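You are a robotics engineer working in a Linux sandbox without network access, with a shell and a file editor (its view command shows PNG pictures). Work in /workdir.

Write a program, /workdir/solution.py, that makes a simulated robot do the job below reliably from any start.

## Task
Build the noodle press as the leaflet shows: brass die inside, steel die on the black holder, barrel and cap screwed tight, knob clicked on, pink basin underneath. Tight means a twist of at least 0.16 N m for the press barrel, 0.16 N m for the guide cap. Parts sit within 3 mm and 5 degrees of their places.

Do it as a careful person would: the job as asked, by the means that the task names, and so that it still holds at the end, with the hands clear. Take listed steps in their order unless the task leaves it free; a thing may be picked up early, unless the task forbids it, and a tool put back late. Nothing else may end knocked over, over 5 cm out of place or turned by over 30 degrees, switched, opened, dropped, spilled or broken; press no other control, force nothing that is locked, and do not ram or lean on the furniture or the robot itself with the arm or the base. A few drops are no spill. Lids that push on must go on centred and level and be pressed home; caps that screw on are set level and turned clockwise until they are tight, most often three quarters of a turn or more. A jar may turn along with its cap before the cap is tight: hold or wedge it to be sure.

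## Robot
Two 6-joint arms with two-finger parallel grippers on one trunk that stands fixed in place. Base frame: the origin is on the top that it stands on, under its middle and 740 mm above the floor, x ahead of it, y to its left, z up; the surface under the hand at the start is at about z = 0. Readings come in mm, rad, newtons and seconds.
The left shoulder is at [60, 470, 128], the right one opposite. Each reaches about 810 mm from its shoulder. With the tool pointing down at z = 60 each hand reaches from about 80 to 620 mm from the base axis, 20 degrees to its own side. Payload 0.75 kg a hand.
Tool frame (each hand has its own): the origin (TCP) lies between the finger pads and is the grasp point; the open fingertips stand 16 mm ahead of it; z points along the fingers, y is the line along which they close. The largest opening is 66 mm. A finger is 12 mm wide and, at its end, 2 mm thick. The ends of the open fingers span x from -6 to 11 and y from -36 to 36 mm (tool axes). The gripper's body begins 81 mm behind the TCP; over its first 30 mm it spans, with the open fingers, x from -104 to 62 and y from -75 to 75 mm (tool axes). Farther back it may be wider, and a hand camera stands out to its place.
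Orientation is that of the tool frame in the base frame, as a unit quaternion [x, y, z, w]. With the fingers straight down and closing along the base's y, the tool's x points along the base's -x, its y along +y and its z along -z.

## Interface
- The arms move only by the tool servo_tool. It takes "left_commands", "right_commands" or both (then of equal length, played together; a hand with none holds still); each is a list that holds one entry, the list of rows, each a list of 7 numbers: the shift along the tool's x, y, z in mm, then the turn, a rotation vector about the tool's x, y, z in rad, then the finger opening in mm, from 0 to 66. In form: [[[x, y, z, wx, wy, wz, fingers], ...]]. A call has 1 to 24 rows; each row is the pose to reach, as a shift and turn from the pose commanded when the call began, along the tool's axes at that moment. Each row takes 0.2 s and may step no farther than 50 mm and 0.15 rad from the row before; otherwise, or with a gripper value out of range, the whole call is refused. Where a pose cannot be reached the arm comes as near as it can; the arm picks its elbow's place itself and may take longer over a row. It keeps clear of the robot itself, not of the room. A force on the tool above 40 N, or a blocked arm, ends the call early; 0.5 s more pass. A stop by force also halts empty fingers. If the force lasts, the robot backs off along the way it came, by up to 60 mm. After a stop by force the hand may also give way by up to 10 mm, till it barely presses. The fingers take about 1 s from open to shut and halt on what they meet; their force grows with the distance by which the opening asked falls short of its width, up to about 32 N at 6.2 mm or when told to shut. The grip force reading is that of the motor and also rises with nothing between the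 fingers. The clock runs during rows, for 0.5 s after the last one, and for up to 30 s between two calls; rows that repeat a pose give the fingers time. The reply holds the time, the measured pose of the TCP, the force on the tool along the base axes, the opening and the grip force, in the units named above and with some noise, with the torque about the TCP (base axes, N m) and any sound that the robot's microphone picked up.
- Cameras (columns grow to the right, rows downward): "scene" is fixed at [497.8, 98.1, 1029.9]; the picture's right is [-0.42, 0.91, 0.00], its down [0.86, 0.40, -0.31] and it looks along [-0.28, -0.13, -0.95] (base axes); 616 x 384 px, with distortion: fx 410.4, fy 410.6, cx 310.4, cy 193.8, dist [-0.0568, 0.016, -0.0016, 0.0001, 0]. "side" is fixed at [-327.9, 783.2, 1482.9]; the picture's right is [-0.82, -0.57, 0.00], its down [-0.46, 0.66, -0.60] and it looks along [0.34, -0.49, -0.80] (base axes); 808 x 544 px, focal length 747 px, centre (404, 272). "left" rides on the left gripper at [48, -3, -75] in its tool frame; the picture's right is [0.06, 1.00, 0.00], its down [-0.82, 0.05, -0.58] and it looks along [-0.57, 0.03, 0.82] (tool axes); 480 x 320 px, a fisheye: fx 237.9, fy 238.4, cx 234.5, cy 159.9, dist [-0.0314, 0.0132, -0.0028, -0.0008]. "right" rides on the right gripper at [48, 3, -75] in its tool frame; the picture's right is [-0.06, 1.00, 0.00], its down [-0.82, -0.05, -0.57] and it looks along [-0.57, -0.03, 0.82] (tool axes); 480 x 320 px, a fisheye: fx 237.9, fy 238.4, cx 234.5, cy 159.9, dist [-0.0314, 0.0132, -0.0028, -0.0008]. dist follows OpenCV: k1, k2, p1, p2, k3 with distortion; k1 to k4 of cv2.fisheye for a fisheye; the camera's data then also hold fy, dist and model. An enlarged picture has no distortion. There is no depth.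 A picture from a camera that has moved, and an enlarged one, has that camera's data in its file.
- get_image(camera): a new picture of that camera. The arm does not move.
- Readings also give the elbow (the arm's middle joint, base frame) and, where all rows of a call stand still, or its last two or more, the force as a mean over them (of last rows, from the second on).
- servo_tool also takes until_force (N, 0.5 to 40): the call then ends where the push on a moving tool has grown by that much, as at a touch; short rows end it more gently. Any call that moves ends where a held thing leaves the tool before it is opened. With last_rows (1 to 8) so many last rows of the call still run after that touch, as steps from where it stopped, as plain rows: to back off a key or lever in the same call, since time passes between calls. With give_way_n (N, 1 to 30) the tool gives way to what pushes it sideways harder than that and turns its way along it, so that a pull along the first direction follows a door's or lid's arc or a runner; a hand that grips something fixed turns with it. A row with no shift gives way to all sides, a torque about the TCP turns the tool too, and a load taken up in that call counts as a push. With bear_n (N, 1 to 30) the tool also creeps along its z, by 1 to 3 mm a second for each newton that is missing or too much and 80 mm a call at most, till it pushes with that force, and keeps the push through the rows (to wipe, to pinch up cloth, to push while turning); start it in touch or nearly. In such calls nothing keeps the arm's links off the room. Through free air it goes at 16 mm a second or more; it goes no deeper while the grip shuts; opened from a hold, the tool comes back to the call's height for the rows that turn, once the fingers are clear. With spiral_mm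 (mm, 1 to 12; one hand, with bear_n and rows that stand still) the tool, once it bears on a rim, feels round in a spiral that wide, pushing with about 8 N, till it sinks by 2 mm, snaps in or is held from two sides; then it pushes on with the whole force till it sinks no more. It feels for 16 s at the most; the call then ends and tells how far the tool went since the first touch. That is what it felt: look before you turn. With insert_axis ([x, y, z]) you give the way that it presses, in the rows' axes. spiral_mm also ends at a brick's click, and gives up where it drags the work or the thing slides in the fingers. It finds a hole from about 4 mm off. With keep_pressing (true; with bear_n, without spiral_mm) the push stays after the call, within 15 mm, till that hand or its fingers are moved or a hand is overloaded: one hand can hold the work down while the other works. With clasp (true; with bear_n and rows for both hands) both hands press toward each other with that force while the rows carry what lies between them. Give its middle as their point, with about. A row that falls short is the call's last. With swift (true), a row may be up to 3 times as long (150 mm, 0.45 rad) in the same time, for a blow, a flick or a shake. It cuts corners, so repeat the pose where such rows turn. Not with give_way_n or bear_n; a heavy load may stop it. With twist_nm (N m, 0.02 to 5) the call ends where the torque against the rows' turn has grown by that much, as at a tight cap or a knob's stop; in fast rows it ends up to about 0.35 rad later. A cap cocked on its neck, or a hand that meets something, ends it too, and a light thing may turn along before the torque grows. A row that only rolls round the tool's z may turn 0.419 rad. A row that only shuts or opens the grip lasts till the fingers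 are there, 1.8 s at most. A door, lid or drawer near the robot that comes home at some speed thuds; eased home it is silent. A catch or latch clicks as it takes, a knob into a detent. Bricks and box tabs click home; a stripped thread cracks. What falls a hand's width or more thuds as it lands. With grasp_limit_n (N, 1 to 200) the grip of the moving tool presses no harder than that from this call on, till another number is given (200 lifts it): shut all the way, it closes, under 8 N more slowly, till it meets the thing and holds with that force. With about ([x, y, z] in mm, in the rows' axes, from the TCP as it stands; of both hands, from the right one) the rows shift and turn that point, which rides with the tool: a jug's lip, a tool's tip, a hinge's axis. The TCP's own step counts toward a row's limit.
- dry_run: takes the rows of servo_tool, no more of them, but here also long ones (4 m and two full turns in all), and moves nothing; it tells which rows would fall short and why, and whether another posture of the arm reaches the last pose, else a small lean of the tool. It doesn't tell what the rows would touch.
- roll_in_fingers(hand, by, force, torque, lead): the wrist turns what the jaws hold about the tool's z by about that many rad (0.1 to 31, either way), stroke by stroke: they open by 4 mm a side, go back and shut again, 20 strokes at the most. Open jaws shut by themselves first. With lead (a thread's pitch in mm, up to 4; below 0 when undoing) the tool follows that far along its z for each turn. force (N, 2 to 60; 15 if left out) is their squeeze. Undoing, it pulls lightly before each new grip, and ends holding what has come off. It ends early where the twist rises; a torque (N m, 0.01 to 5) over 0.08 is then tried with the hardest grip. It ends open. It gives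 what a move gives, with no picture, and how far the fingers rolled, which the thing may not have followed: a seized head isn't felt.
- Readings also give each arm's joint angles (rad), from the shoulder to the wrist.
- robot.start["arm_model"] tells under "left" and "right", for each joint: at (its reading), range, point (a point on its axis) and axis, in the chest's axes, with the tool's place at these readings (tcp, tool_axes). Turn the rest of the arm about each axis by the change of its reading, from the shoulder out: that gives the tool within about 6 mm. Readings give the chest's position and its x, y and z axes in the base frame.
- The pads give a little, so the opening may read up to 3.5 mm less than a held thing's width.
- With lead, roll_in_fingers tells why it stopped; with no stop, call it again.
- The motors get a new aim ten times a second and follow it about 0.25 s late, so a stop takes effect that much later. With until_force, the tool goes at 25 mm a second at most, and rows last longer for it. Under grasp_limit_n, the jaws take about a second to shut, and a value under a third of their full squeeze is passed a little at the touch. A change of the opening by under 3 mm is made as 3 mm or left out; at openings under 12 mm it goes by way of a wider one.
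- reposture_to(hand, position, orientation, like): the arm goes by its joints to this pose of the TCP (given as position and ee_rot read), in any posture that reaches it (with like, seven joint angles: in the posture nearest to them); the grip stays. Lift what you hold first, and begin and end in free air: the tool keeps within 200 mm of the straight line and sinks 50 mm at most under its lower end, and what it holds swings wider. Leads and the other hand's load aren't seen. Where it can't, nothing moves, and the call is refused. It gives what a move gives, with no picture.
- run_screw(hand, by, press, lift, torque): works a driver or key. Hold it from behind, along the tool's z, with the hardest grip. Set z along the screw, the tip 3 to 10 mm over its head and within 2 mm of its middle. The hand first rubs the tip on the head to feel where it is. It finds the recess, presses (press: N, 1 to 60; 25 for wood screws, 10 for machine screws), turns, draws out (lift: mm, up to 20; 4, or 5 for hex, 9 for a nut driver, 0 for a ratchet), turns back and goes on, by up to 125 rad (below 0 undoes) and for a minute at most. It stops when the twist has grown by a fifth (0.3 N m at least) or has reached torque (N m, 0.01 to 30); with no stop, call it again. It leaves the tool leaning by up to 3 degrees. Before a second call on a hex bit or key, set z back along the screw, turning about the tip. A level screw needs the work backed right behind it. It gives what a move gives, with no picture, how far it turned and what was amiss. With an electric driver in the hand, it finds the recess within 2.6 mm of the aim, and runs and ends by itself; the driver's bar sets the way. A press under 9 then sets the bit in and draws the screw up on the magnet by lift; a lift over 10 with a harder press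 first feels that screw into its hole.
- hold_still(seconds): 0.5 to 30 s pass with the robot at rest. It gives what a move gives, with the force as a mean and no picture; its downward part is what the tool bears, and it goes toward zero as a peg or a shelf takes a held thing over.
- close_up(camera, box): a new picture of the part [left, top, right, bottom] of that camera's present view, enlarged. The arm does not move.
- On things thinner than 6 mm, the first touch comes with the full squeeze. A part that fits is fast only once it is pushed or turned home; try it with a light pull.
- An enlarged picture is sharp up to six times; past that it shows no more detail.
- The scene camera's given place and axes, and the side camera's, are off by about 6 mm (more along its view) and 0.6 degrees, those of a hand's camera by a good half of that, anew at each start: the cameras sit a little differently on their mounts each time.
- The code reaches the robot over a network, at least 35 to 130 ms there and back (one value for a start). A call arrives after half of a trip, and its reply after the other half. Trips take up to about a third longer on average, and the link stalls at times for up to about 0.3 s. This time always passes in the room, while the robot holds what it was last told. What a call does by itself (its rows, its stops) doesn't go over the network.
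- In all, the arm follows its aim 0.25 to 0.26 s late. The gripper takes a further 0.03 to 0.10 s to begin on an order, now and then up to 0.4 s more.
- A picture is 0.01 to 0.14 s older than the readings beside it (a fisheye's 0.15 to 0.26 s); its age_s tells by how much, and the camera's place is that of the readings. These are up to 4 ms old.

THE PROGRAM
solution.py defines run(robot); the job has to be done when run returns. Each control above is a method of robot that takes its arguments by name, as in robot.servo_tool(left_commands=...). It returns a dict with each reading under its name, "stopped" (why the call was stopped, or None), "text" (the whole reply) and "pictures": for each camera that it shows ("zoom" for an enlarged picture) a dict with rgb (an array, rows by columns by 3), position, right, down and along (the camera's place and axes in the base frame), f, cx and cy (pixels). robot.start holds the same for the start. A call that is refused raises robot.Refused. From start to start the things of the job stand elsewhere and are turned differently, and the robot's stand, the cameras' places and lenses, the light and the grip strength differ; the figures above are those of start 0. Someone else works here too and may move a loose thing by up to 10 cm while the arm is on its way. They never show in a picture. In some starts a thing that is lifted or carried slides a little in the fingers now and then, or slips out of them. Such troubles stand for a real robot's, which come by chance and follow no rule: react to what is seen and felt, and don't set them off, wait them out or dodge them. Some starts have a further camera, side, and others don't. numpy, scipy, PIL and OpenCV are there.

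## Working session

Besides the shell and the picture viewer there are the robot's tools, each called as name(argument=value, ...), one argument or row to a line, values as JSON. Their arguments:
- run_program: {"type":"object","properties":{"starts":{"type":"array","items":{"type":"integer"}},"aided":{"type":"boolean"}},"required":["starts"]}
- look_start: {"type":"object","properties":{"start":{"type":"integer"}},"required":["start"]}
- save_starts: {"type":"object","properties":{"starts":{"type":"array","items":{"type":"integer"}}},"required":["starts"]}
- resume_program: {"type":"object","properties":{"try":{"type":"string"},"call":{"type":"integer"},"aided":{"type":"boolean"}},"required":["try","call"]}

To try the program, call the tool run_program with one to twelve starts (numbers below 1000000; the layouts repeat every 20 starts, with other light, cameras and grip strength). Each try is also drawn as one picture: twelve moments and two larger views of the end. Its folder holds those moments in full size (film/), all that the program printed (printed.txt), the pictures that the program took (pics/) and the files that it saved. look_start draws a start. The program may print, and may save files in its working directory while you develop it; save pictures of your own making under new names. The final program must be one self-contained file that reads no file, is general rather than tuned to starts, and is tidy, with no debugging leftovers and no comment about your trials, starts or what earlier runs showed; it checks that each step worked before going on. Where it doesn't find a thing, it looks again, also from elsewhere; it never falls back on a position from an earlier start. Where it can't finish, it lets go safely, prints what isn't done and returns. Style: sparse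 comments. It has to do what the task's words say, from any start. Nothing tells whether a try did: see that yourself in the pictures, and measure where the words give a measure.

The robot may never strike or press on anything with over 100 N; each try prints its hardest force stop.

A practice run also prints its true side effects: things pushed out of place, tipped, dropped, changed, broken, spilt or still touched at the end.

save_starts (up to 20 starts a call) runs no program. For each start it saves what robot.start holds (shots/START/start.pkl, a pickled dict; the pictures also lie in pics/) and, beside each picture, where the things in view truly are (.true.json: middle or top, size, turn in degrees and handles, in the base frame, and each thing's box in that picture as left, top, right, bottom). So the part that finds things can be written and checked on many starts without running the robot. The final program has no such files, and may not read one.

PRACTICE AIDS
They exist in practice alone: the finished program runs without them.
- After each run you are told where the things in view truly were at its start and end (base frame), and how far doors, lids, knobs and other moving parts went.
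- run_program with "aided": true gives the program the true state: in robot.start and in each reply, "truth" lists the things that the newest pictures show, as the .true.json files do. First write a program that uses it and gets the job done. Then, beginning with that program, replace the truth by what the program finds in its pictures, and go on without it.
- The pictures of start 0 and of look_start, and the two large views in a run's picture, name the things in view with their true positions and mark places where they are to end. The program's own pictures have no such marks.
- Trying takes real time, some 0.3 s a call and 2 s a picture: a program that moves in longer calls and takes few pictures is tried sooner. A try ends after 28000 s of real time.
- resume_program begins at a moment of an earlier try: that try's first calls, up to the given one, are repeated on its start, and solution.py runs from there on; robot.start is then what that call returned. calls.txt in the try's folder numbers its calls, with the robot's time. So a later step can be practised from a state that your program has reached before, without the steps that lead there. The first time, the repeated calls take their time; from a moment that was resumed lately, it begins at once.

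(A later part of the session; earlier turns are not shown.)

```bash
cd /workdir && cat src/d_arm.py
```

```text
# ---------------------------------------------------------------- arms

DOWN, TIP = np.diag([-1.0, 1, -1]), np.array([4, 0, 16.0])
LOW = np.array([-0.95, -1.75, 0.5, -2.95, 0.25, -2.95])
HIGH = np.array([1.315, 1.18, 3.0, 2.95, 2.15, 2.95])
# Each joint's dead band (rad): unloaded, and for each N m that it bears; its sag under the arm and under a load.
FRICTION, BINDING = np.array([4.7, 2.6, 3.5, 3.2, 2.6, 5.6]) / 1000, np.array([0, 1.12, 1.12, 1, 1, 0]) / 1000
SAG, GIVE = np.array([0, 2.3, 2.1, 6, 6, 0]) / 1000, np.array([0, 6, 6, 20, 20, 20]) / 1000


def attitude(yaw, lean=0.0, side=0.0):
    """Fingers down, leaning toward the heading yaw; the camera looks that way too."""
    return rot(yaw * Z) @ rot(-lean * Y) @ rot(side * X) @ DOWN


def spin(axis, a):
    return Rotation.from_rotvec(np.multiply.outer(np.ravel(a), axis)).as_matrix().reshape(np.shape(a) + (3, 3))


def forward(q):
    """The tool's poses and the elbow's places, from the shoulder."""
    upper = spin(Z, q[..., 0]) @ spin(Y, q[..., 1])
    fore = upper @ spin(Y, q[..., 2])
    elbow = upper @ [59.55, 0, 300]
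    T = np.tile(np.eye(4), q.shape[:-1] + (1, 1))
    T[..., :3, :3] = fore @ spin(Z, q[..., 3]) @ spin(Y, q[..., 4]) @ spin(Z, q[..., 5])
    T[..., :3, 3] = elbow + 300 * fore[..., 2] + 199.7 * T[..., :3, 2]
    return T, elbow


def backward(T):
    """The joint angles; out of reach the elbow comes out straight."""
    x, y, z = np.moveaxis(T[..., :3, 3] - 199.7 * T[..., :3, 2], -1, 0)
    upper, kink = np.hypot(59.55, 300), np.arctan2(59.55, 300)
    bend = np.arccos(np.clip((x * x + y * y + z * z - upper ** 2 - 300 ** 2) / (600 * upper), -1, 1))
    waist = np.arctan2(y, x)
    shoulder = np.arctan2(np.hypot(x, y), z) - np.arctan2(300 * np.sin(bend), upper + 300 * np.cos(bend)) - kink
    M = np.swapaxes(spin(Z, waist) @ spin(Y, shoulder + bend + kink), -1, -2) @ T[..., :3, :3]
    return np.stack([waist, shoulder, bend + kink, np.arctan2(M[..., 1, 2], M[..., 0, 2]),
                     np.arccos(np.clip(M[..., 2, 2], -1, 1)), np.arctan2(M[..., 2, 1], -M[..., 2, 0])], -1)


def between(A, B, step, turn):
    """Even steps from one pose to another, none longer than step or turning by more than turn."""
    d, w = B[:3, 3] - A[:3, 3], rotvec(B @ inv(A))
    n = int(max(np.linalg.norm(d) / step, np.linalg.norm(w) / turn)) + 1
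    return np.array([frame(A[:3, 3] + k * d, rot(k * w) @ A[:3, :3]) for k in np.arange(1, n + 1) / n])


def gap(A, B):
    return np.linalg.norm(B[:3, 3] - A[:3, 3]), np.linalg.norm(rotvec(B @ inv(A)))


def hand_balls(width):
    """Balls (x, y, z, radius) that cover the hand."""
    balls = []
    for z in (16, 8, 0, -10, -22, -36, -50, -64):
        k = 16 - z
        balls += [(x, s * (width / 2 + y), z, 1 + k / 14)
                  for s in (1, -1) for x in (-1.2 - 0.36 * k, 4, 9.6 + 0.2 * k) for y in (0.1 * k, 2 + 0.44 * k)]
    balls += [(x, y, z, 20) for x in (-18, 18) for y in np.linspace(-62, 62, 6) for z in (-92, -112)]
    balls += [(x, y, z, 20) for x in (-50, -76, -102) for y in (-15, 15) for z in (-110, -135)]
    balls += [(52, 0, -79, 18), (45, 0, -105, 22)] + [(0, 0, z, 42) for z in (-140, -170, -200)]
    return np.array(balls)


class Arm:
    """Poses and joint angles are the true ones, as the camera has calibrated them, unless named motor."""

    def __init__(self, robot, side):
        self.robot, self.side = robot, side
        self.shoulder = np.array([60, 470 if side == "left" else -470, 128.0])
        self.errors, self.trim, self.sightings, self.base_doubt = np.zeros(21), np.eye(4), [], 15
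        self.read(robot.start)
        self.aim, self.opening, self.held, self.holding = self.motor_pose, 66.0, None, None
        self.usual = self.motor
        self.park = backward(frame((240, -0.04 * self.shoulder[1], 172), DOWN))
        self.bias, self.adrift = np.zeros(6), True
        camera = camera_frame(robot.start["pictures"][side])
        self.given_mount = frame((48, -2.9 * np.sign(self.shoulder[1]), -74.6), (inv(self.motor_pose) @ camera)[:3, :3])
        self.camera_shift = (camera - self.motor_pose @ self.given_mount)[:3, 3]
        self.before, self.snags = None, []
        self.mount, self.knows_fingers, self.heard_snap = self.given_mount, False, False

    def read(self, reply):
        self.reply, self.width = reply, reply[self.side + "_gripper_width"]
        self.motor_pose = frame(reply[self.side + "_position"], Rotation.from_quat(reply[self.side + "_ee_rot"]).as_matrix())
        self.motor = backward(shifted(self.motor_pose, -self.shoulder))

    def corrected(self, motor, errors):
        return motor + errors[:6] + errors[6:12] * (motor - self.usual)

    def motor_for(self, q):
        return (q - self.errors[:6] + self.errors[6:12] * self.usual) / (1 + self.errors[6:12])

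    def room(self, q):
        """How far a posture keeps from the joints' limits."""
        motor = self.motor_for(q) * [-np.sign(self.shoulder[1]), 1, 1, 1, 1, 1]
        return np.minimum(motor - LOW, HIGH - motor).min(-1)

    def wariness(self, q):
        """How near each posture comes to those in which something went wrong."""
        return sum(np.maximum(0, 1 - np.abs(q - snag).max(-1) / 0.4) for snag in self.snags) + np.zeros(q.shape[:-1])

    def base(self):
        return self.trim @ frame(self.shoulder + self.errors[12:15])

    def flange(self):
        return frame(self.errors[15:18], rot(self.errors[18:]))

    def pose_at(self, q):
        return self.base() @ forward(q)[0] @ self.flange()

    def joints_for(self, T):
        return backward(inv(self.base()) @ T @ inv(self.flange()))

    @property
    def joints(self):
        return self.corrected(self.motor, self.errors)

    @property
    def pose(self):
        return self.pose_at(self.joints)

    @property
    def foot(self):
        """Where the held part's foot is."""
        return carry(self.pose, self.holding[:3, 3])

    @property
    def twist(self):
        """The torque with which the hand turns clockwise, seen from above."""
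        return self.reply[self.side + "_moment"][2]

    @property
    def parked(self):
        return np.abs(self.joints - self.park).max() < 0.15

    def bearing(self, P):
        return np.arctan2(*(P - self.shoulder)[1::-1])

    def solid(self):
        T, elbow = forward(self.joints)
        wrist = carry(T, -199.7 * Z)
        links = np.linspace(0 * Z, elbow, 6), np.linspace(elbow, wrist, 7), np.linspace(wrist, T[:3, 3], 4)
        centres = carry(self.base(), np.vstack(links))
        radii = np.r_[np.full(13, 60), 70, 125, 100, 50]
        return lambda P: (np.linalg.norm(P[..., None, :] - centres, axis=-1) - radii).min(-1)

    # --- seeing

    def view(self, pic):
        motor = backward(shifted(camera_frame(pic) @ inv(self.given_mount), -self.shoulder - self.camera_shift))
        tool = self.pose_at(self.corrected(motor, self.errors))
        view = View(pic, tool @ self.mount, tool, Fingers(self.width).shape(tool))
        view.camera = self
        self.motor = view.motor = motor
        return view

    def look(self):
        return self.view(self.robot.get_image(camera=self.side)["pictures"][self.side])

    def zoom(self, view, P, radius):
        return self.view(close_up(self.robot, self.side, view, P, np.clip(radius * view.scale(P), 40, 158) * np.ones(2)))

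    def find_fingers(self, pic):
        """Measures where the camera sits on the hand."""
        view, fingers = View(pic, self.given_mount), Fingers(self.width)
        T = slide(view, fingers, ORIGIN, (), 8)[0]
        T, share, _ = fit([view], fingers, T, [4, 4, 5, 0.004, 0.004, 0.004], [6, 5, 3, 2, 1, 0.5], prior=ORIGIN)
        note("fingers", self.side, share, T[:3, 3])
        if share > 0.8:
            self.mount, self.knows_fingers = inv(T) @ self.given_mount, True

    def calibrate(self, view, seen, stand):
        """Fits the arm's errors to all views of the stand so far; what is left of the last is trimmed off."""
        doubt = np.linalg.inv(seen.information + np.diag(np.repeat([30, 0.1], 3) ** -2.0))
        weight = np.linalg.cholesky(np.linalg.inv(doubt + np.diag(np.repeat([0.4, 0.002], 3) ** 2))).T
        self.sightings.append((view.motor, inv(seen.pose) @ view.T, weight))
        left = self.refit(stand)
        local = np.diag(np.repeat([2, 0.003], 3) ** 2)
        x = -local @ np.linalg.solve(local + doubt, left)
        self.trim = shifted(turned(ORIGIN, x[3:], carry(stand, Stand.middle)), x[:3])

    def refit(self, stand):
        motors, cameras, weights = map(np.array, zip(*self.sightings))
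        cameras = stand @ cameras
        spread = np.repeat([0.04, 0.008, self.base_doubt, 0.8, 0.004], [6, 6, 3, 3, 3])
        spread[14] = 1.5

        def misses(x):
            e = x * spread
            T = frame(self.shoulder + e[12:15]) @ forward(self.corrected(motors, e))[0] @ frame(e[15:18], rot(e[18:])) @ self.mount
            turn = Rotation.from_matrix(T[:, :3, :3] @ np.swapaxes(cameras[:, :3, :3], 1, 2)).as_rotvec()
            return np.hstack([(T - cameras)[:, :3, 3] + np.cross(turn, carry(stand, Stand.middle) - cameras[:, :3, 3]), turn])

        def misfit(x):
            return np.r_[(weights @ misses(x)[..., None]).ravel(), x]

        x = self.errors / spread
        for step in range(4):
            r = misfit(x)
            J = np.stack([(misfit(x + 1e-4 * e) - r) / 1e-4 for e in np.eye(len(x))], 1)
            w = 1 / (1 + (r / 4) ** 2) if step and len(motors) > 4 else np.ones(len(r))
            x = x - np.linalg.solve((J.T * w) @ J, (J.T * w) @ r)
        self.errors, self.trim = x * spread, np.eye(4)
        return misses(x)[-1]

    # --- moving

    def band(self, motor):
        """The middle and the half-width of the commands that leave the joints at rest."""
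        T, elbow = forward(motor[..., None, :] + np.eye(7, 6) * 1e-4)
        own = elbow[..., 2] + 1.5 * T[..., 2, 3] - 210 * T[..., 2, 2]
        load = self.held.mass * (T[..., 2, :] @ self.holding @ np.r_[self.held.middle, 1]) if self.held else 0 * own
        own, load = (98.1 * (height[..., 6:] - height[..., :6]) for height in (own, load))
        return motor + self.bias - SAG * own - GIVE * load, FRICTION + BINDING * np.abs(own + load)

    def motor_poses(self, motor):
        return frame(self.shoulder) @ forward(np.array(motor))[0]

    def rezero(self):
        """Sets the commanded pose outright: rows are relative to it, and it isn't told."""
        aim = self.motor_poses(self.band(self.motor)[0])
        try:
            self.read(self.robot.reposture_to(hand=self.side, position=aim[:3, 3].tolist(), like=self.reply[self.side + "_joint angles"],
                                              orientation=Rotation.from_matrix(aim[:3, :3]).as_quat().tolist()))
        except self.robot.Refused:
            return
        self.aim, self.adrift = self.motor_pose if self.reply["stopped"] else aim, False

    def send(self, aims, opening=None, **options):
        """Plays motor poses as rows. Returns why the call was stopped, or None."""
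        self.opening = self.opening if opening is None else float(opening)
        rows = [[*map(float, D[:3, 3]), *map(float, rotvec(D)), self.opening] for D in inv(self.aim) @ np.array(aims)]
        before = self.motor_pose
        try:
            self.read(self.robot.servo_tool(**{self.side + "_commands": [rows]}, **options))
        except self.robot.Refused as refusal:
            raise Trouble(f"a move was refused: {refusal}") from refusal
        text = self.reply["text"]
        stopped = self.reply["stopped"] or ("out of reach" if "out of reach" in text else None)
        self.heard_snap |= "snap" in text or "click" in text
        if stopped:
            self.aim, self.adrift = self.motor_pose, True
        elif "bear_n" in options:
            self.aim, self.adrift = shifted(self.aim, (self.motor_pose - before)[:3, 3]), True
        else:
            self.aim = aims[-1]
        if self.held and self.opening == 0 and ("left the tool" in text or self.width < self.held.across - 7):
            part, self.held = self.held, None
            part.last = carry(self.pose @ self.holding, part.middle)
            raise Trouble(f"the {part.name} slipped out of the fingers")
        return stopped

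    def follow(self, path, rest=True, **options):
        """Follows joint angles row by row, leading each joint by its friction."""
        if self.adrift:
            self.rezero()
        motors = self.motor_for(np.array(path))
        middles, halves = self.band(motors)
        push, pushes = np.zeros(6), []
        for step in np.diff([self.motor, *motors], axis=0):
            push = np.clip(push + step / 0.0015, -1, 1)
            pushes.append(push)
        aims = list(middles + halves * pushes)
        aims = self.motor_poses(aims + [aims[-1], aims[-1], middles[-1]] if rest else aims)
        aims = [T for A, B in zip([self.aim, *aims], aims) for T in between(A, B, 47, 0.14)]
        while aims:
            stopped = self.send(aims[:22], **options)
            if stopped:
                return stopped
            aims = aims[22:]

    def paced(self, corners, step=30):
        """Rows along straight lines in joint space, with a soft start and end."""
        dense = np.vstack([np.linspace(a, b, 40) for a, b in zip(corners, corners[1:])])
        T = forward(dense)[0]
        turn = Rotation.from_matrix(T[1:, :3, :3] @ np.swapaxes(T[:-1, :3, :3], 1, 2)).magnitude()
        cost = np.max([np.linalg.norm(np.diff(T[:, :3, 3], axis=0), axis=1) / step, turn / 0.105,
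                       np.abs(np.diff(dense, axis=0)).max(1) / 0.14], axis=0)
        s = np.r_[0, np.cumsum(cost + 1e-9)]
        n = int(s[-1]) + 3
        speed = np.minimum(1, np.minimum(np.arange(n) + 1, n - np.arange(n)) / 2.5)
        at = np.cumsum(speed) / speed.sum() * s[-1]
        return np.stack([np.interp(at, s, column) for column in dense.T], 1)

    def straight(self, T, step=12, **options):
        path = self.joints_for(between(self.pose, T, step, 0.07))
        if self.room(path).min() < -0.12 or np.abs(np.diff([self.joints, *path], axis=0)).max() > 0.6:
            raise Trouble(f"the {self.side} arm can't reach that far")
        return self.follow(path, **options)

    def move(self, T, step=12):
        stopped = self.straight(T, step)
        if stopped:
            raise Trouble(f"the {self.side} arm was stopped: {stopped}")

    def bear(self, force, rows, **options):
        """Creeps down till the hand pushes with a force."""
        return self.send([self.aim] * rows, bear_n=force, insert_axis=[*map(float, -self.pose[2, :3])], **options)

    def settle(self, T, point, across, height, tries=8):
        """Steps up to a pose till a point of the tool's frame is in its place. The wrist takes the last steps."""
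        for _ in range(tries):
            miss, angle = carry(T, point) - carry(self.pose, point), gap(self.pose, T)[1]
            aside = np.hypot(*miss[:2])
            if aside < across and abs(miss[2]) < height and angle < 0.025:
                break
            if aside < 2.2 and abs(miss[2]) < height and angle < 0.016:
                J = ((self.pose_at(self.joints + 1e-4 * np.eye(6)[3:5]) - self.pose) @ np.r_[point, 1])[:, :2] / 1e-4
                step = np.linalg.solve(J @ J.T + 900 * np.eye(2), J @ miss[:2])
                goal = self.joints + np.r_[0, 0, 0, step, 0]
                stopped = self.follow([goal])
            else:
                goal = self.joints_for(T)
                stopped = self.straight(T)
            self.bias = np.clip(self.bias + 0.4 * (goal - self.joints), -0.006, 0.006)
            if stopped:
                raise Trouble(f"the {self.side} arm was stopped: {stopped}")

    def grip(self, opening, **options):
        self.send([self.aim] * 2, opening, **options)

    def clearances(self, q, solids, balls):
        """How far each of the hand's balls, and eight along the forearm, stay from the solids at each posture."""
        T, elbow = forward(q)
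        P = carry(self.flange(), balls[:, :3]) @ np.swapaxes(T[..., :3, :3], -1, -2) + T[..., None, :3, 3]
        k = np.linspace(0, 1, 9)[1:, None]
        wrist = T[..., :3, 3] - 199.7 * T[..., :3, 2]
        P = np.concatenate([P, elbow[..., None, :] * k + wrist[..., None, :] * (1 - k)], -2)
        return distance(solids, carry(self.base(), P)) - np.r_[balls[:, 3], np.full(8, 42)]

    def clearance(self, q, solids):
        balls = hand_balls(max(self.width, self.opening))
        if self.held:
            load = self.held.balls()
            balls = np.vstack([balls, np.c_[carry(self.holding, load[:, :3]), load[:, 3]]])
        return self.clearances(q, solids, balls).min(-1)

    def raised(self, q, height):
        T = shifted(self.pose_at(q), height * Z)
        wrist = carry(T, -199.7 * Z) - self.shoulder
        inward = max(0, np.hypot(*wrist[:2]) - np.sqrt(max(590 ** 2 - wrist[2] ** 2, 0)))
        return self.joints_for(shifted(T, -inward * unit(wrist * [1, 1, 0])))

    def route(self, goal, solids):
        """The shortest way by joints, lifted at either end as need be, that keeps well clear; or None."""
        start, ways = self.joints, []
        for a, b in [(0, 0), *((a, b) for a in (0, 50, 120, 200, 300) for b in (0, 50, 120, 200, 300) if a or b)]:
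            corners = [start, self.raised(start, a), self.raised(goal, b), goal]
            if self.room(np.array(corners[1:3])).min() > min(self.room(start), 0) - 0.02:
                ways.append(self.paced(corners))
        ends = self.clearance(np.array([start, goal]), solids)
        best = None
        for way in sorted(ways, key=len):
            P = self.pose_at(np.array([start, *way]))[:, :3, 3]
            wanted = np.minimum(25, (ends + 0.3 * cdist(P, P[[0, -1]])).min(1))
            lack = (wanted[1:] - self.clearance(way, solids)).max()
            if best is None or lack < best[0]:
                best = lack, way
            if lack < 2:
                break
        return best[1] if best and best[0] < 14 else None

    def go(self, goal, solids):
        way = self.route(goal, solids)
        if way is None:
            raise Trouble(f"the {self.side} arm has no clear way")
        self.trim, self.bias = np.eye(4), np.zeros(6)
        stopped = self.follow(way)
        if stopped:
            raise Trouble(f"the {self.side} arm was stopped: {stopped}")

    def retreat(self, solids):
        """Draws the empty hand back by the way that gains the most room."""
        inward = unit((self.shoulder - self.pose[:3, 3]) * [1, 1, 0])
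        shifts = [far * unit(lift * Z + draw * inward - self.pose[:3, 2]) for far in (25, 50) for lift in (0, 1) for draw in (0, 0.4, 1)]
        ways = [self.joints_for(between(self.pose, shifted(self.pose, d), 8, 1)) for d in shifts]
        ways = [way for way in ways if self.room(way).min() > min(0, self.room(self.joints)) - 0.02]
        if ways:
            self.follow(max(ways, key=lambda way: np.minimum(self.clearance(way, solids), 25).mean()))

    def viewpoints(self, P, far, solids, leans=(0, 0.25, 0.5), sides=(0,)):
        """Clear postures from which the camera sees a point, just below the fingertips."""
        R = np.array([attitude(self.bearing(P) + a, b, c) for a in np.arange(-2.4, 2.5, 0.3) for b in leans for c in sides])
        T = np.tile(np.eye(4), (len(R), 1, 1))
        T[:, :3, :3], T[:, :3, 3] = R, P - R @ (self.mount[:3, 3] + far * np.array([-0.33, 0, 0.944]))
        q = self.joints_for(T)
        q = q[(self.room(q) > 0.03) & (self.wariness(q) < 0.5)]
        return q[self.clearance(q, solids) > 20] if len(q) else q
```

```bash
cd /workdir && cat src/f_job.py
```

```text
# ---------------------------------------------------------------- handling

def ranked(choices):
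    """Those of some choices, each led by its cost, that are possible: the cheapest first."""
    return sorted((choice for choice in choices if np.isfinite(choice[0])), key=lambda choice: choice[0])


def backed(T, d):
    return T @ frame(-d * Z)


def spun(T, angles):
    """A pose at each of some turns about its own z."""
    return T @ np.array([frame(R=rot(a * Z)) for a in angles])


def yaws(T, step=10):
    """A turned part's pose at each turn about its axis, from the one with its y level."""
    start = np.arctan2(T[2, 1], T[2, 0]) if abs(T[2, 2]) < 0.9 else -np.arctan2(T[1, 0], T[0, 0])
    return spun(T, start + np.arange(0, 360, step) * DEG)


def overhead(part, T, tool):
    """How far the tool has to back off for its fingertips to be clear of a part."""
    top = carry(T, part.balls()[:, :3])[:, 2].max()
    return np.clip((top + 10 - carry(tool, 16 * Z)[2]) / max(-tool[2, 2], 0.1), 20, 55)


class Handling(Bench):
    """Taking parts up and putting them down."""

    def rate(self, arm, part, stages, width, spare=1.0):
        """The cost of each choice of tool poses, one for each stage, that the arm passes in turn."""
        q = np.stack([arm.joints_for(tools) for tools in stages], 1)
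        room = arm.room(q).min(1) - 9 * (np.ptp(q, axis=1).max(1) > 1.2)
        cost = 4 * np.maximum(0, 0.3 - room) + 0.15 * np.abs(q[:, 0, 3]) + 0.1 * np.abs(q[:, 0, 5]) + arm.wariness(q).max(1)
        cost[(room < 0.04 * spare - 0.04) | (backed(stages[0], 100)[:, 2, 3] < 45)] = np.inf
        ok = np.isfinite(cost)
        if ok.any():
            balls = hand_balls(width)
            fixed, loose = (arm.clearances(q[ok], solids, balls).min(1) for solids in (self.fixtures(part), self.loose(part)))
            tips = np.r_[np.clip(balls[:, 2] + 40, 0, 50) / 3, np.zeros(8)]
            crowding = 0.1 * np.maximum(0, 20 - np.minimum(fixed + tips, loose).min(1))
            cost[ok] += np.where(np.minimum(fixed, loose - 1.5).min(1) > 2.5 * spare, crowding, np.inf)
        return cost

    def rate_grasps(self, arm, part, tools, **options):
        stages = [tools, backed(tools, 30), backed(tools, 60), backed(tools, 85), shifted(tools, 50 * Z)]
        return self.rate(arm, part, stages, part.opening, **options)

    def takes(self, arm, part, T, G, **options):
        """The tool's best pose for a grasp on a part that rests at T, and its cost. It must be able to bring the part away."""
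        tools, foot = yaws(T) @ G, T[:3, 3] - carry(self.stand, part.seat)
        cost, ways = self.rate_grasps(arm, part, tools, **options), part.ways_out(foot)
        if ways and np.isfinite(cost).any():
            room = [[arm.room(arm.joints_for(shifted(tools, P - foot))) for P in way] for way in ways]
            cost[np.min(room, 1).max(0) < 0] = np.inf
        return tools[cost.argmin()], cost.min()

    def lose(self, part, T):
        part.pose, part.last, part.mounted = None, carry(T, part.middle), False
        raise Trouble(f"the {part.name} is not where it should be")

    def near(self, T, far, *without):
        """The loose parts round a pose, the nearest first."""
        parts = [part for part in self.parts if part.pose is not None and not part.mounted and part not in without]
        return sorted((part for part in parts if gap(part.pose, T)[0] < far), key=lambda part: gap(part.pose, T)[0])

    def review(self, view, part):
        """Looks whether the loose things round a part are where they were."""
        for other in self.near(part.pose, 170, part):
            exposed = other.exposed(view, other.pose, self.screens(view, other))
            if exposed > 0.6:
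                seen = self.measure(other, view, other.pose, [15, 15, 2, 0.02, 0.02, 0.15], 20)
                if seen.share > 0.55:
                    other.pose = self.grounded(other, other.rested(seen.pose))
                elif exposed > 0.95 and seen.share < 0.35:
                    self.lose(other, other.pose)

    def pick(self, arm, part, G):
        tool, T = self.takes(arm, part, part.pose, G)[0], part.pose
        over, wobble = overhead(part, T, tool), 0.02 if part.last is None else 0.05
        self.park(self.other(arm))
        arm.opening = part.opening
        arm.go(arm.joints_for(backed(tool, over + 35)), self.solids(arm))
        for reach in (16, 6, 4):
            view = arm.look()
            seen = self.measure(part, view, T, [reach, reach, 4, wobble, wobble, 0.15], reach)
            if seen.share < 0.5:
                self.lose(part, T)
            T = min(yaws(part.rested(seen.pose), 2), key=lambda U: gap(U @ G, tool)[1])
            part.pose, tool = self.grounded(part, T), T @ G
            if reach == 16:
                self.review(view, part)
                if np.isinf(self.rate_grasps(arm, part, (part.pose @ inv(T) @ tool)[None], spare=0)[0]):
                    raise Trouble(f"the way to the {part.name} is too tight")
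                arm.move(backed(tool, over))
            elif reach == 6:
                arm.move(tool)
        arm.settle(tool, part.pad, 1.5, 1.5, 5)
        holding = inv(arm.pose) @ T
        arm.grip(0)
        note("gripped", arm.width, arm.reply[arm.side + "_finger_force"], carry(holding, part.hold * Z) - carry(inv(G), part.hold * Z))
        if not part.fills(arm.width):
            arm.grip(part.opening)
            self.lose(part, T)
        holding[1, 3] -= (holding @ G)[1, 3]
        rest = part.pose
        arm.held, arm.holding, part.pose, part.mounted, part.vain_searches, part.turns = part, holding, None, False, 0, 0.0
        if arm.straight(shifted(arm.pose, self.headroom(arm) * Z)):
            self.release(arm)
            self.lose(part, T)
        self.check_hold(arm, arm.look())
        if carry(arm.holding @ G, part.pad)[2] - part.pad[2] > 0.4 * part.purchase and rest[2, 3] < 70:
            self.put_down(arm, [rest, *self.rests(part)])
            raise Trouble(f"the {part.name} slid in the fingers")

    def headroom(self, arm):
        """How far to lift the held part straight up: little off the press, or under its arm."""
        P = carry(arm.pose @ arm.holding, arm.held.balls(48)[:, :3])
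        lifts = np.arange(0, 51, 5)
        room = distance(self.model.solids(self.stand)[:4], P + lifts[:, None, None] * Z).min(1)
        blocked = lifts[room < min(room[0] - 1, 3)]
        return 12 if P[:, 2].min() > 70 else max(blocked[0] - 15, 3) if len(blocked) else 50

    def check_hold(self, arm, view):
        """Measures how the part sits in the fingers; it may have slid down or swung in them."""
        part, T, axes = arm.held, view.tool @ arm.holding, view.tool[:3, :3]
        fits = [self.measure(part, view, T, [3, 2, 3, 0.03, 0.08, 0.03], 4, axes)]
        for drop, angle in ((0, 0), (0, 0.35), (0, -0.35), (15, 0), (30, 0), (0, 0.7), (0, -0.7)):
            if best_fit(fits).share < 0.64 and drop < part.height / 2:
                slid = shifted(turned(T, angle * axes[:, 1], carry(view.tool, part.pad)), -drop * Z)
                fits.append(self.measure(part, view, slid, [10, 2, 10, 0.05, 0.3, 0.05], 12, axes).doubted(0.1))
        if best_fit(fits).share < 0.5:
            raise Trouble(f"the {part.name} is not seen in the fingers")
        arm.holding = inv(view.tool) @ best_fit(fits).pose

    def release(self, arm):
        part = arm.held
        arm.follow([arm.joints])
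        part.pose, arm.held = arm.pose @ arm.holding, None
        arm.grip(min(66, part.across + 14))
        arm.move(backed(arm.pose, 30))

    def free_places(self, part):
        """Places with room all round, the handiest first."""
        P = table_grid((40, 500), (-400, 401), 10, 20).reshape(-1, 3)
        reserved = [] if isinstance(part, Basin) else [self.model.keep_free(self.stand)]
        room = distance([*self.fixtures(part)[1:], *self.loose(part), *reserved], P) - part.size
        score = np.minimum(room, 60) - 0.15 * np.hypot(P[:, 0] - 240, np.abs(P[:, 1]) - 240)
        places = []
        for place in P[room > 10][np.argsort(-score[room > 10])]:
            if all(np.linalg.norm(place - other) > 60 for other in places):
                places.append(place)
        return places

    def rests(self, part):
        """Poses in which a part may be put down, upright ones first."""
        places = self.free_places(part)
        return [part.resting(place, degrees, yaw * DEG) for degrees in sorted(part.tilts)
                for place in places[:10 if degrees else None] for yaw in range(0, 360 if degrees % 180 else 1, 30)]

    def withdraw(self, arm):
        """Takes the held part off the press, or out from under it, by the clearest way."""
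        seat, solids = carry(self.stand, arm.held.seat), self.solids(arm)

        def merit(way):
            places = np.vstack([np.linspace(a, b, 8) for a, b in zip([arm.foot - seat, *way], way)])[4:]
            q = arm.joints_for(np.array([shifted(arm.pose, seat + P - arm.foot) for P in places]))
            room = np.minimum(arm.clearance(q, solids), 100 * arm.room(q) + 5)
            return room.min() + 0.1 * np.minimum(room, 30).mean()

        for P in max(arm.held.ways_out(arm.foot - seat), key=merit, default=()):
            arm.move(shifted(arm.pose, seat + P - arm.foot))

    def put_down(self, arm, rests):
        part = arm.held
        self.park(self.other(arm))
        self.withdraw(arm)
        if arm.clearance(arm.joints, self.solids(arm)) < 10:
            arm.follow(arm.paced([arm.joints, arm.raised(arm.joints, 10)]))
        for T in rests:
            tool, cost = self.takes(arm, part, T, inv(arm.holding), spare=0)
            if np.isfinite(cost) and arm.route(arm.joints_for(shifted(tool, 50 * Z)), self.solids(arm)) is not None:
                break
        else:
            raise Trouble(f"no place to put the {part.name} down")
        arm.go(arm.joints_for(shifted(tool, 50 * Z)), self.solids(arm))
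        arm.move(shifted(tool, 8 * Z))
        arm.move(shifted(tool, -4 * Z), 4)
        self.release(arm)
        part.pose = self.grounded(part, part.pose)

    def leave(self, arm):
        """Sets the held part down where it is, if it is low and nothing is under it. Returns whether it did."""
        part, T = arm.held, arm.pose @ arm.holding
        height = part.lowest(T) - self.floor(part, carry(T, part.middle))
        P = carry(T, part.balls()[:, :3]) - np.linspace(0, height - 6, 8)[:, None, None] * Z
        free = height < 90 and distance([*self.fixtures(), *self.loose()], P).min() > 0
        if free:
            arm.move(shifted(arm.pose, -(height + 2) * Z), 5)
            self.release(arm)
            part.pose = self.grounded(part, part.pose)
        return free


# ---------------------------------------------------------------- the job

class Job(Handling):

    def mounts(self, arm, part, G, **options):
        """The tool's best pose at a part's seat, the way to it, and its cost."""
        tools, choices = yaws(self.stand @ frame(part.seat)) @ G, [(None, None, np.inf)]
        for way in part.ways_in():
            steps = np.vstack([np.linspace(a, b, 3)[:2] for a, b in zip(way, way[1:])])
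            if distance(self.loose(part), carry(self.stand, part.seat + part.balls()[:, :3] + steps[:, None])).min() > 8:
                stages = [tools, backed(tools, 25), *(shifted(tools, step) for step in steps)]
                cost = self.rate(arm, part, stages, part.across + 12, **options)
                choices.append((tools[cost.argmin()], way, cost.min()))
        return min(choices, key=lambda choice: choice[2])

    def holds(self, part):
        """The arms and grasps with which a part can be set on its seat, the best first."""
        return ranked((dislike + self.mounts(arm, part, G)[2], arm, G) for G, dislike in part.grasps() for arm in self.arms)

    def best_hold(self, part, T, holds, **options):
        least, best = np.inf, None
        for cost, arm, G in holds:
            if cost < least:
                cost += self.takes(arm, part, T, G, **options)[1]
                if cost < least:
                    least, best = cost, (arm, G)
        return best

    def grips(self, part, T):
        """The arms and grasps with which a part can be taken or left at a pose, the best first."""
        return ranked((dislike + self.takes(arm, part, T, G)[1], arm, G) for G, dislike in part.other_grasps() for arm in self.arms)

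    def shift(self, part, rests):
        """Moves a part to the first of some resting poses that one grasp can bring it to."""
        holds = self.grips(part, part.pose)
        for T in rests if holds else ():
            hold = self.best_hold(part, T, holds)
            if hold:
                note("SHIFT", part.name, hold[0].side, T[:3, 3], tilt(T) / DEG)
                self.pick(hold[0], part, hold[1])
                self.put_down(hold[0], [T, *self.rests(part)])
                return True
        return False

    def rakes(self, part, push):
        """The arms and tool poses from which the tips of the shut fingers can give a part some push, with their costs."""
        balls, middle = hand_balls(0), carry(part.pose, part.middle)
        R = np.array([attitude(yaw * DEG, lean * DEG) for yaw in range(0, 360, 30) for lean in (-25, 0, 25, 50)])
        hands = (balls[:, :3] - TIP) @ np.swapaxes(R, 1, 2)
        for height in part.lowest(part.pose) + np.array([6, min(part.radius, part.height / 2), min(1.3 * part.radius, 0.7 * part.height)]):
            tips = np.r_[middle[:2], height] - np.arange(0, 80, 2)[:, None] * unit(push)
            free = distance(part.solids(part.pose), hands[:, None] + tips[:, None]) - balls[:, 3] > 3
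            steps = free[..., balls[:, 2] > -25].all(2).argmax(1)
            tools = np.array([frame(tips[k] - turn @ TIP, turn) for turn, row, k in zip(R, free, steps) if k and row[k].all()])
            for arm in self.arms if len(tools) else ():
                cost = self.rate(arm, part, [shifted(tools, d) for d in (0 * Z, 30 * Z, 70 * Z, push / 2, push)], 0)
                yield cost.min() + height / 40, arm, tools[cost.argmin()]

    def rake(self, part, far):
        """Pushes a part that can't be gripped to where it can."""
        choices, around = [], [*self.fixtures(part)[1:], *self.loose(part)]
        P, holds = carry(part.pose, part.balls()[:, :3]), [(0, arm, G) for G, _ in part.other_grasps()[::2] for arm in self.arms]
        for push in circle_of(12, far):
            room = distance(around, P + np.linspace(0, 1, 8)[:, None, None] * push).min(1)
            if room.min() > min(room[0], 3) - 1 and self.best_hold(part, shifted(part.pose, push), holds):
                choices += ranked((cost - min(room[-1], 40) / 40, arm, tool, push) for cost, arm, tool in self.rakes(part, push))
        if not choices:
            return False
        _, arm, tool, push = ranked(choices)[0]
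        note("RAKE", part.name, arm.side, push, carry(tool, TIP), 180 - tilt(tool) / DEG)
< truncated lines 279-304 >
...return (self.shift(part, chain(handy, righter, halfway)) or self.clear(crowded, self.near(crowded, 220))
                or self.rake(part, 55) or self.rake(part, 110) or self.clear(crowded, seated))

    def fetch(self, part):
        """Takes a part up in a way that can set it on."""
        for _ in range(6):
            holds = self.holds(part)
            hold = self.best_hold(part, part.pose, holds)
            if hold:
                note("PLAN", part.name, hold[0].side, 180 - tilt(hold[1]) / DEG, len(holds))
                self.pick(hold[0], part, hold[1])
                return hold[0]
            if not self.make_way(part, holds):
                break
        raise Trouble(f"no way to bring the {part.name} to its place")

    # --- setting on

    def upright(self, arm, foot):
        """The tool's pose, with the least turn, that holds the part upright with its foot at a place."""
        T = arm.pose @ arm.holding
        return frame(foot, rot(swing(T[:3, 2], Z)) @ T[:3, :3]) @ inv(arm.holding)

    def align(self, arm, foot):
        """Brings the held part's foot to a place, till a picture shows it there."""
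        for _ in range(4):
            self.check_hold(arm, self.sight(arm))
            note("off", arm.foot - foot, tilt(arm.pose @ arm.holding) / DEG)
            if np.hypot(*(arm.foot - foot)[:2]) < 1.1 and abs(arm.foot[2] - foot[2]) < 3.5 and tilt(arm.pose @ arm.holding) < 1.8 * DEG:
                break
            arm.settle(self.upright(arm, foot), arm.holding[:3, 3], 0.9, 3)

    def lower(self, arm, foot):
        """Lowers the held part in short steps, and feels for the way where it is caught."""
        while arm.foot[2] > foot[2] + 4:
            start = arm.foot[2]
            arm.settle(self.upright(arm, np.r_[foot[:2], max(foot[2], start - 16)]), arm.holding[:3, 3], 1.8, 4, 2)
            if arm.foot[2] > start - 1:
                if arm.foot[2] < foot[2] + 7:
                    return
                arm.bear(6, 3, spiral_mm=4)
                note("FELT", start, arm.foot)
                if arm.foot[2] > start - 3:
                    raise Trouble(f"the {arm.held.name} is caught on its way down")

    def pass_gate(self, arm, seat, gate):
        """Lines the part up over a tight place and lowers it through; where it is caught, it tries anew."""
        part = arm.held
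        goal, through = (gate - 12, gate - 5) if gate > 20 else (-4, part.slack)
        for aside in (0, 0, 1.5, -1.5, 3, -3):
            place = seat + aside * unit(np.cross(arm.pose[:3, 1], Z))
            self.align(arm, place + (gate + 5) * Z)
            arm.move(self.upright(arm, place + goal * Z), 5)
            for feel in (False, True)[:1 if isinstance(part, Plunger) else 2]:
                if feel:
                    arm.bear(3, 5, spiral_mm=4)
                self.check_hold(arm, self.sight(arm))
                note("GATE", gate, feel, arm.foot - seat, tilt(arm.pose @ arm.holding) / DEG, arm.reply[arm.side + "_wrist_force"])
                if arm.foot[2] < seat[2] + through:
                    return
        raise Trouble(f"the {part.name} is caught on its way down")

    def mount(self, arm, part):
        seat = carry(self.stand, part.seat)
        if np.hypot(*(arm.foot - seat)[:2]) > 20:
            self.withdraw(arm)
            tool, way, cost = self.mounts(arm, part, inv(arm.holding), spare=0)
            if np.isinf(cost):
                raise Trouble(f"no way to set the {part.name} on")
            arm.go(arm.joints_for(shifted(tool, way[0])), self.solids(arm))
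            self.check_hold(arm, self.sight(arm))
            for step in way[1:-1]:
                arm.move(self.upright(arm, seat + step))
        for gate in part.gates:
            if arm.foot[2] > seat[2] + gate - 12:
                self.lower(arm, seat + (gate + 5) * Z)
                self.pass_gate(arm, seat, gate)
        if arm.foot[2] > seat[2] + part.slack:
            self.lower(arm, seat + 12 * Z)
            arm.move(self.upright(arm, seat - 3 * Z), 5)
        if isinstance(part, Basin):
            self.align(arm, seat)

    # --- fastening

    def plan_strokes(self, part):
        """The arm, the grasp and the turns about the neck (first, last, and where the hand comes in) for long strokes with little lean."""
        choices, angles, seat = [], -np.arange(0, 720, 10) * DEG, self.stand @ frame(part.seat)
        for arm in self.arms:
            for lean in range(-40, 41, 5):
                G = part.grasp(lean, part.turning)
                tools = spun(seat, angles[:36]) @ G
                good = np.tile(np.isfinite(self.rate(arm, part, [tools, shifted(tools, -6 * Z)], 66, spare=2)), 2)
                entry = np.tile(np.isfinite(self.rate(arm, part, [tools, backed(tools, overhead(part, seat, tools[0]))], 66)), 2)
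                q = np.tile(arm.joints_for(tools), (2, 1))
                for first in np.flatnonzero(good[:36]):
                    last = first
                    while last < first + 24 and good[last + 1] and np.abs(q[last + 1] - q[last]).max() < 0.5:
                        last += 1
                    if last > first + 3 and entry[first:last - 2].any():
                        cost = 12 / (last - first) + abs(lean) / 30 - 0.1 * arm.room(q[first:last + 1]).min()
                        choices.append((cost, arm, G, *angles[[first, last, first + entry[first:].argmax()]]))
        if not choices:
            raise Trouble(f"no way to turn the {part.name}")
        return ranked(choices)[0][1:]

    def straddle(self, arm, part, tool):
        """Brings the open fingers down round a part on the press."""
        above = backed(tool, overhead(part, part.pose, tool))
        self.park(self.other(arm))
        arm.opening = 66
        arm.go(arm.joints_for(above), self.solids(arm))
        for _ in range(3):
            self.sight(arm)
            arm.settle(above, part.pad, 1.2, 4, 5)
            arm.move(tool, 8)
            self.sight(arm)
            note("straddle", (arm.pose - tool)[:3, 3], arm.reply[arm.side + "_wrist_force"])
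            if gap(arm.pose, tool)[0] < 6:
                return
            arm.move(above)
        raise Trouble(f"the fingers don't get round the {part.name}")

    def screw(self, part):
        arm, G, first, last, entry = self.plan_strokes(part)
        note("strokes", arm.side, 180 - tilt(G) / DEG, first / DEG, last / DEG, entry / DEG)
        middle = (first + last) / 2

        def tool(angle, sink=0.0):
            depth = min(part.turns * PITCH + sink, part.seat[2] - part.tight)
            return self.stand @ frame(part.seat - depth * Z, rot(angle * Z)) @ G

        def arc(a, b, lead=0.0):
            angles = np.linspace(a, b, int(abs(b - a) / 0.12) + 2)[1:]
            return arm.joints_for(np.array([tool(angle, lead * (a - angle) / (2 * np.pi)) for angle in angles]))

        def reached():
            return middle + wrap(rotvec(inv(self.stand) @ arm.pose @ inv(G))[2] - middle)

        self.straddle(arm, part, tool(entry))
        start, tight = entry, False
        while not tight and part.turns < 5:
            arm.settle(tool(start), part.pad, 1.3, 2.5, 4)
            arm.grip(0)
            if not part.fills(arm.width):
                arm.grip(66)
                self.lose(part, part.pose)
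            stopped = arm.follow(arc(start, last, PITCH), rest=False, twist_nm=0.3)
            note("stroke", part.turns, arm.width, reached() / DEG, arm.twist, arm.reply[arm.side + "_wrist_force"], stopped)
            tight = bool(stopped) and self.tighten(arm, carry(arm.aim, inv(G)[:3, 3]))
            part.turns += (start - reached()) / (2 * np.pi)
            if not tight:
                arm.follow([arm.joints])
            elif part.turns < 0.7:
                arm.follow(arc(reached(), start, PITCH))
            arm.grip(66)
            start = entry if tight else first
            arm.follow(arc(reached(), start))
            self.sight(arm)
            note("back", (arm.pose - tool(start))[:3, 3])
        arm.move(backed(arm.pose, overhead(part, part.pose, arm.pose) - 6))
        seen = self.measure(part, self.sight(arm), self.stand @ frame(part.tight * Z), [1.5, 1.5, 4, 0.03, 0.03, 0.01], 6)
        note("screwed", tight, part.turns, seen.pose[2, 3] - part.tight, tilt(seen.pose) / DEG)
        low = tight and part.turns > 2.4 or seen.pose[2, 3] < part.tight + 3.2
        if not (tight and low):
            part.pose, part.mounted, part.turns = seen.pose, low or tight and part.turns > 0.7, part.turns * tight
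            raise Trouble(f"the {part.name} doesn't screw down")
        part.pose, part.fast = self.stand @ frame(part.tight * Z), True
        self.model.fixed.append(part)

    def tighten(self, arm, axis):
        """Turns on in small steps till the twist is well over that asked for, with the wrist's friction."""
        for _ in range(10):
            arm.send([turned(arm.aim, -0.045 * Z, axis)] * 2)
            note("tighten", arm.twist)
            if arm.twist > 0.45:
                return True
        return False

    def press(self, arm, forces):
        """Pushes down till the knob is heard to snap on, or the hand slides."""
        start = arm.pose[2, 3]
        for force in forces:
            if not arm.heard_snap and arm.pose[2, 3] > start - 8:
                arm.bear(force, 10)
                note("press", force, arm.pose[2, 3] - start, arm.reply[arm.side + "_wrist_force"])
        return arm.heard_snap

    def push_home(self, part):
        """Presses the knob on with the tips of the shut fingers."""
        holds = ranked((abs(lean) / 20, arm, part.grasp(lean, part.height + 13)) for lean in range(-40, 41, 5) for arm in self.arms)
        hold = self.best_hold(part, part.pose, holds)
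        if not hold:
            raise Trouble(f"no way to press the {part.name}")
        arm, tool = hold[0], self.takes(hold[0], part, part.pose, hold[1])[0]
        tool = shifted(tool, (part.pose[:3, 3] - carry(tool, TIP)) * [1, 1, 0])
        self.park(self.other(arm))
        arm.opening, arm.heard_snap = 0, False
        arm.go(arm.joints_for(shifted(tool, 25 * Z)), self.solids(arm))
        self.sight(arm)
        arm.settle(tool, TIP, 1.5, 2.5, 4)
        arm.bear(5, 8)
        part.fast = self.press(arm, (18, 23, 28))
        arm.move(shifted(tool, 15 * Z))
        arm.grip(66)
        part.fast = part.fast or self.inspect(part, arm) and part.pose[2, 3] < part.seat[2] + 0.7
        if not part.fast:
            raise Trouble(f"the {part.name} doesn't click on")

    # --- the whole

    def move_basin(self, strays):
        """Moves the basin elsewhere, with the parts that may lie in it."""
        basin = self.basin
        for part in strays:
            part.pose, part.vain_searches = None, 2
        if not self.shift(basin, [T for T in self.rests(basin) if gap(T, basin.pose)[0] > 100]):
            raise Trouble("no way to move the basin")
        for part in (*strays, basin):
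            part.last, part.pose = basin.pose[:3, 3], None

    def draw_basin(self, strays):
        """Takes the basin from under the press if parts may lie in it."""
        basin = self.basin
        if strays and basin.pose is not None and basin.ways_out(basin.pose[:3, 3] - carry(self.stand, basin.seat)):
            self.move_basin(strays)

    def empty_basin(self):
        self.draw_basin(self.strays())
        self.find()
        for part in self.strays():
            part.opening = min(66, part.across + 12)
            if not self.shift(part, self.rests(part)):
                self.move_basin(self.strays())
                raise Trouble(f"the {part.name} is hard to get at in the basin")

    def fit_part(self, part):
        if not part.mounted:
            arm = self.fetch(part)
            arm.heard_snap = False
            self.mount(arm, part)
            if isinstance(part, Knob):
                part.mounted = part.fast = self.press(arm, (15, 18, 21))
            self.release(arm)
            if not part.done and not self.inspect(part, arm):
                raise Trouble(f"the {part.name} doesn't sit right")
        if not part.fast:
            self.screw(part) if part.tight else self.push_home(part)

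    def let_go(self):
        """Puts down what is held and draws the hands back."""
        for arm in self.arms:
            if arm.held:
                with suppress(Trouble):
                    self.check_hold(arm, arm.look())
                try:
                    self.put_down(arm, self.rests(arm.held))
                except Trouble:
                    if not (arm.held and self.leave(arm)):
                        raise
            elif arm.clearance(arm.joints, self.solids(arm)) < 20:
                arm.retreat(self.solids(arm))

    def recover(self, afresh):
        """Frees the hands and finds what was lost, in the end in the basin; afresh, also the part that is next."""
        self.let_go()
        for part in self.undone()[:afresh]:
            if part.pose is not None and not part.mounted and part.lowest(part.pose) < 10:
                part.last, part.pose = carry(part.pose, part.middle), None
        self.draw_basin([part for part in self.missing() if part.vain_searches > 1])
        if self.missing():
            self.find(*(arm.look() for arm in self.arms if not arm.parked))

    def advance(self):
        """Looks the work over and fits the first part that isn't done. Returns whether there was one."""
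        for attempt in range(10):
            try:
                if attempt:
                    self.recover(attempt > 1)
                self.look_over()
                self.find()
                self.empty_basin()
                for part in self.undone()[:1]:
                    self.fit_part(part)
                    note("DONE", part.name); truth(NAMES[part.name])
                    return True
                return False
            except (Trouble, ValueError) as trouble:
                note("TROUBLE", trouble); truth(*[NAMES[p.name] for p in self.undone()[:1]]); print(len(DEV["robot"].log), end=" ")
                print("Setback:", trouble)
                reason = trouble
                if any(part.vain_searches > 3 for part in self.missing()):
                    break
                for arm in self.arms:
                    if not arm.parked and not self.missing():
                        arm.snags.append(arm.joints)
        raise reason

    def build(self):
        self.survey()
        for _ in range(2 * len(self.parts)):
            if not self.advance():
                return


def run(robot):
    job = Job(robot)
    try:
        job.build()
    except Exception as trouble:
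        print("Stopped:", trouble)
        with suppress(Trouble, robot.Refused):
            job.let_go()
    with suppress(Trouble, robot.Refused):
        job.park()
    print("Not done: " + ", ".join(part.name for part in job.undone()) if job.undone() else "The press is built.")
```

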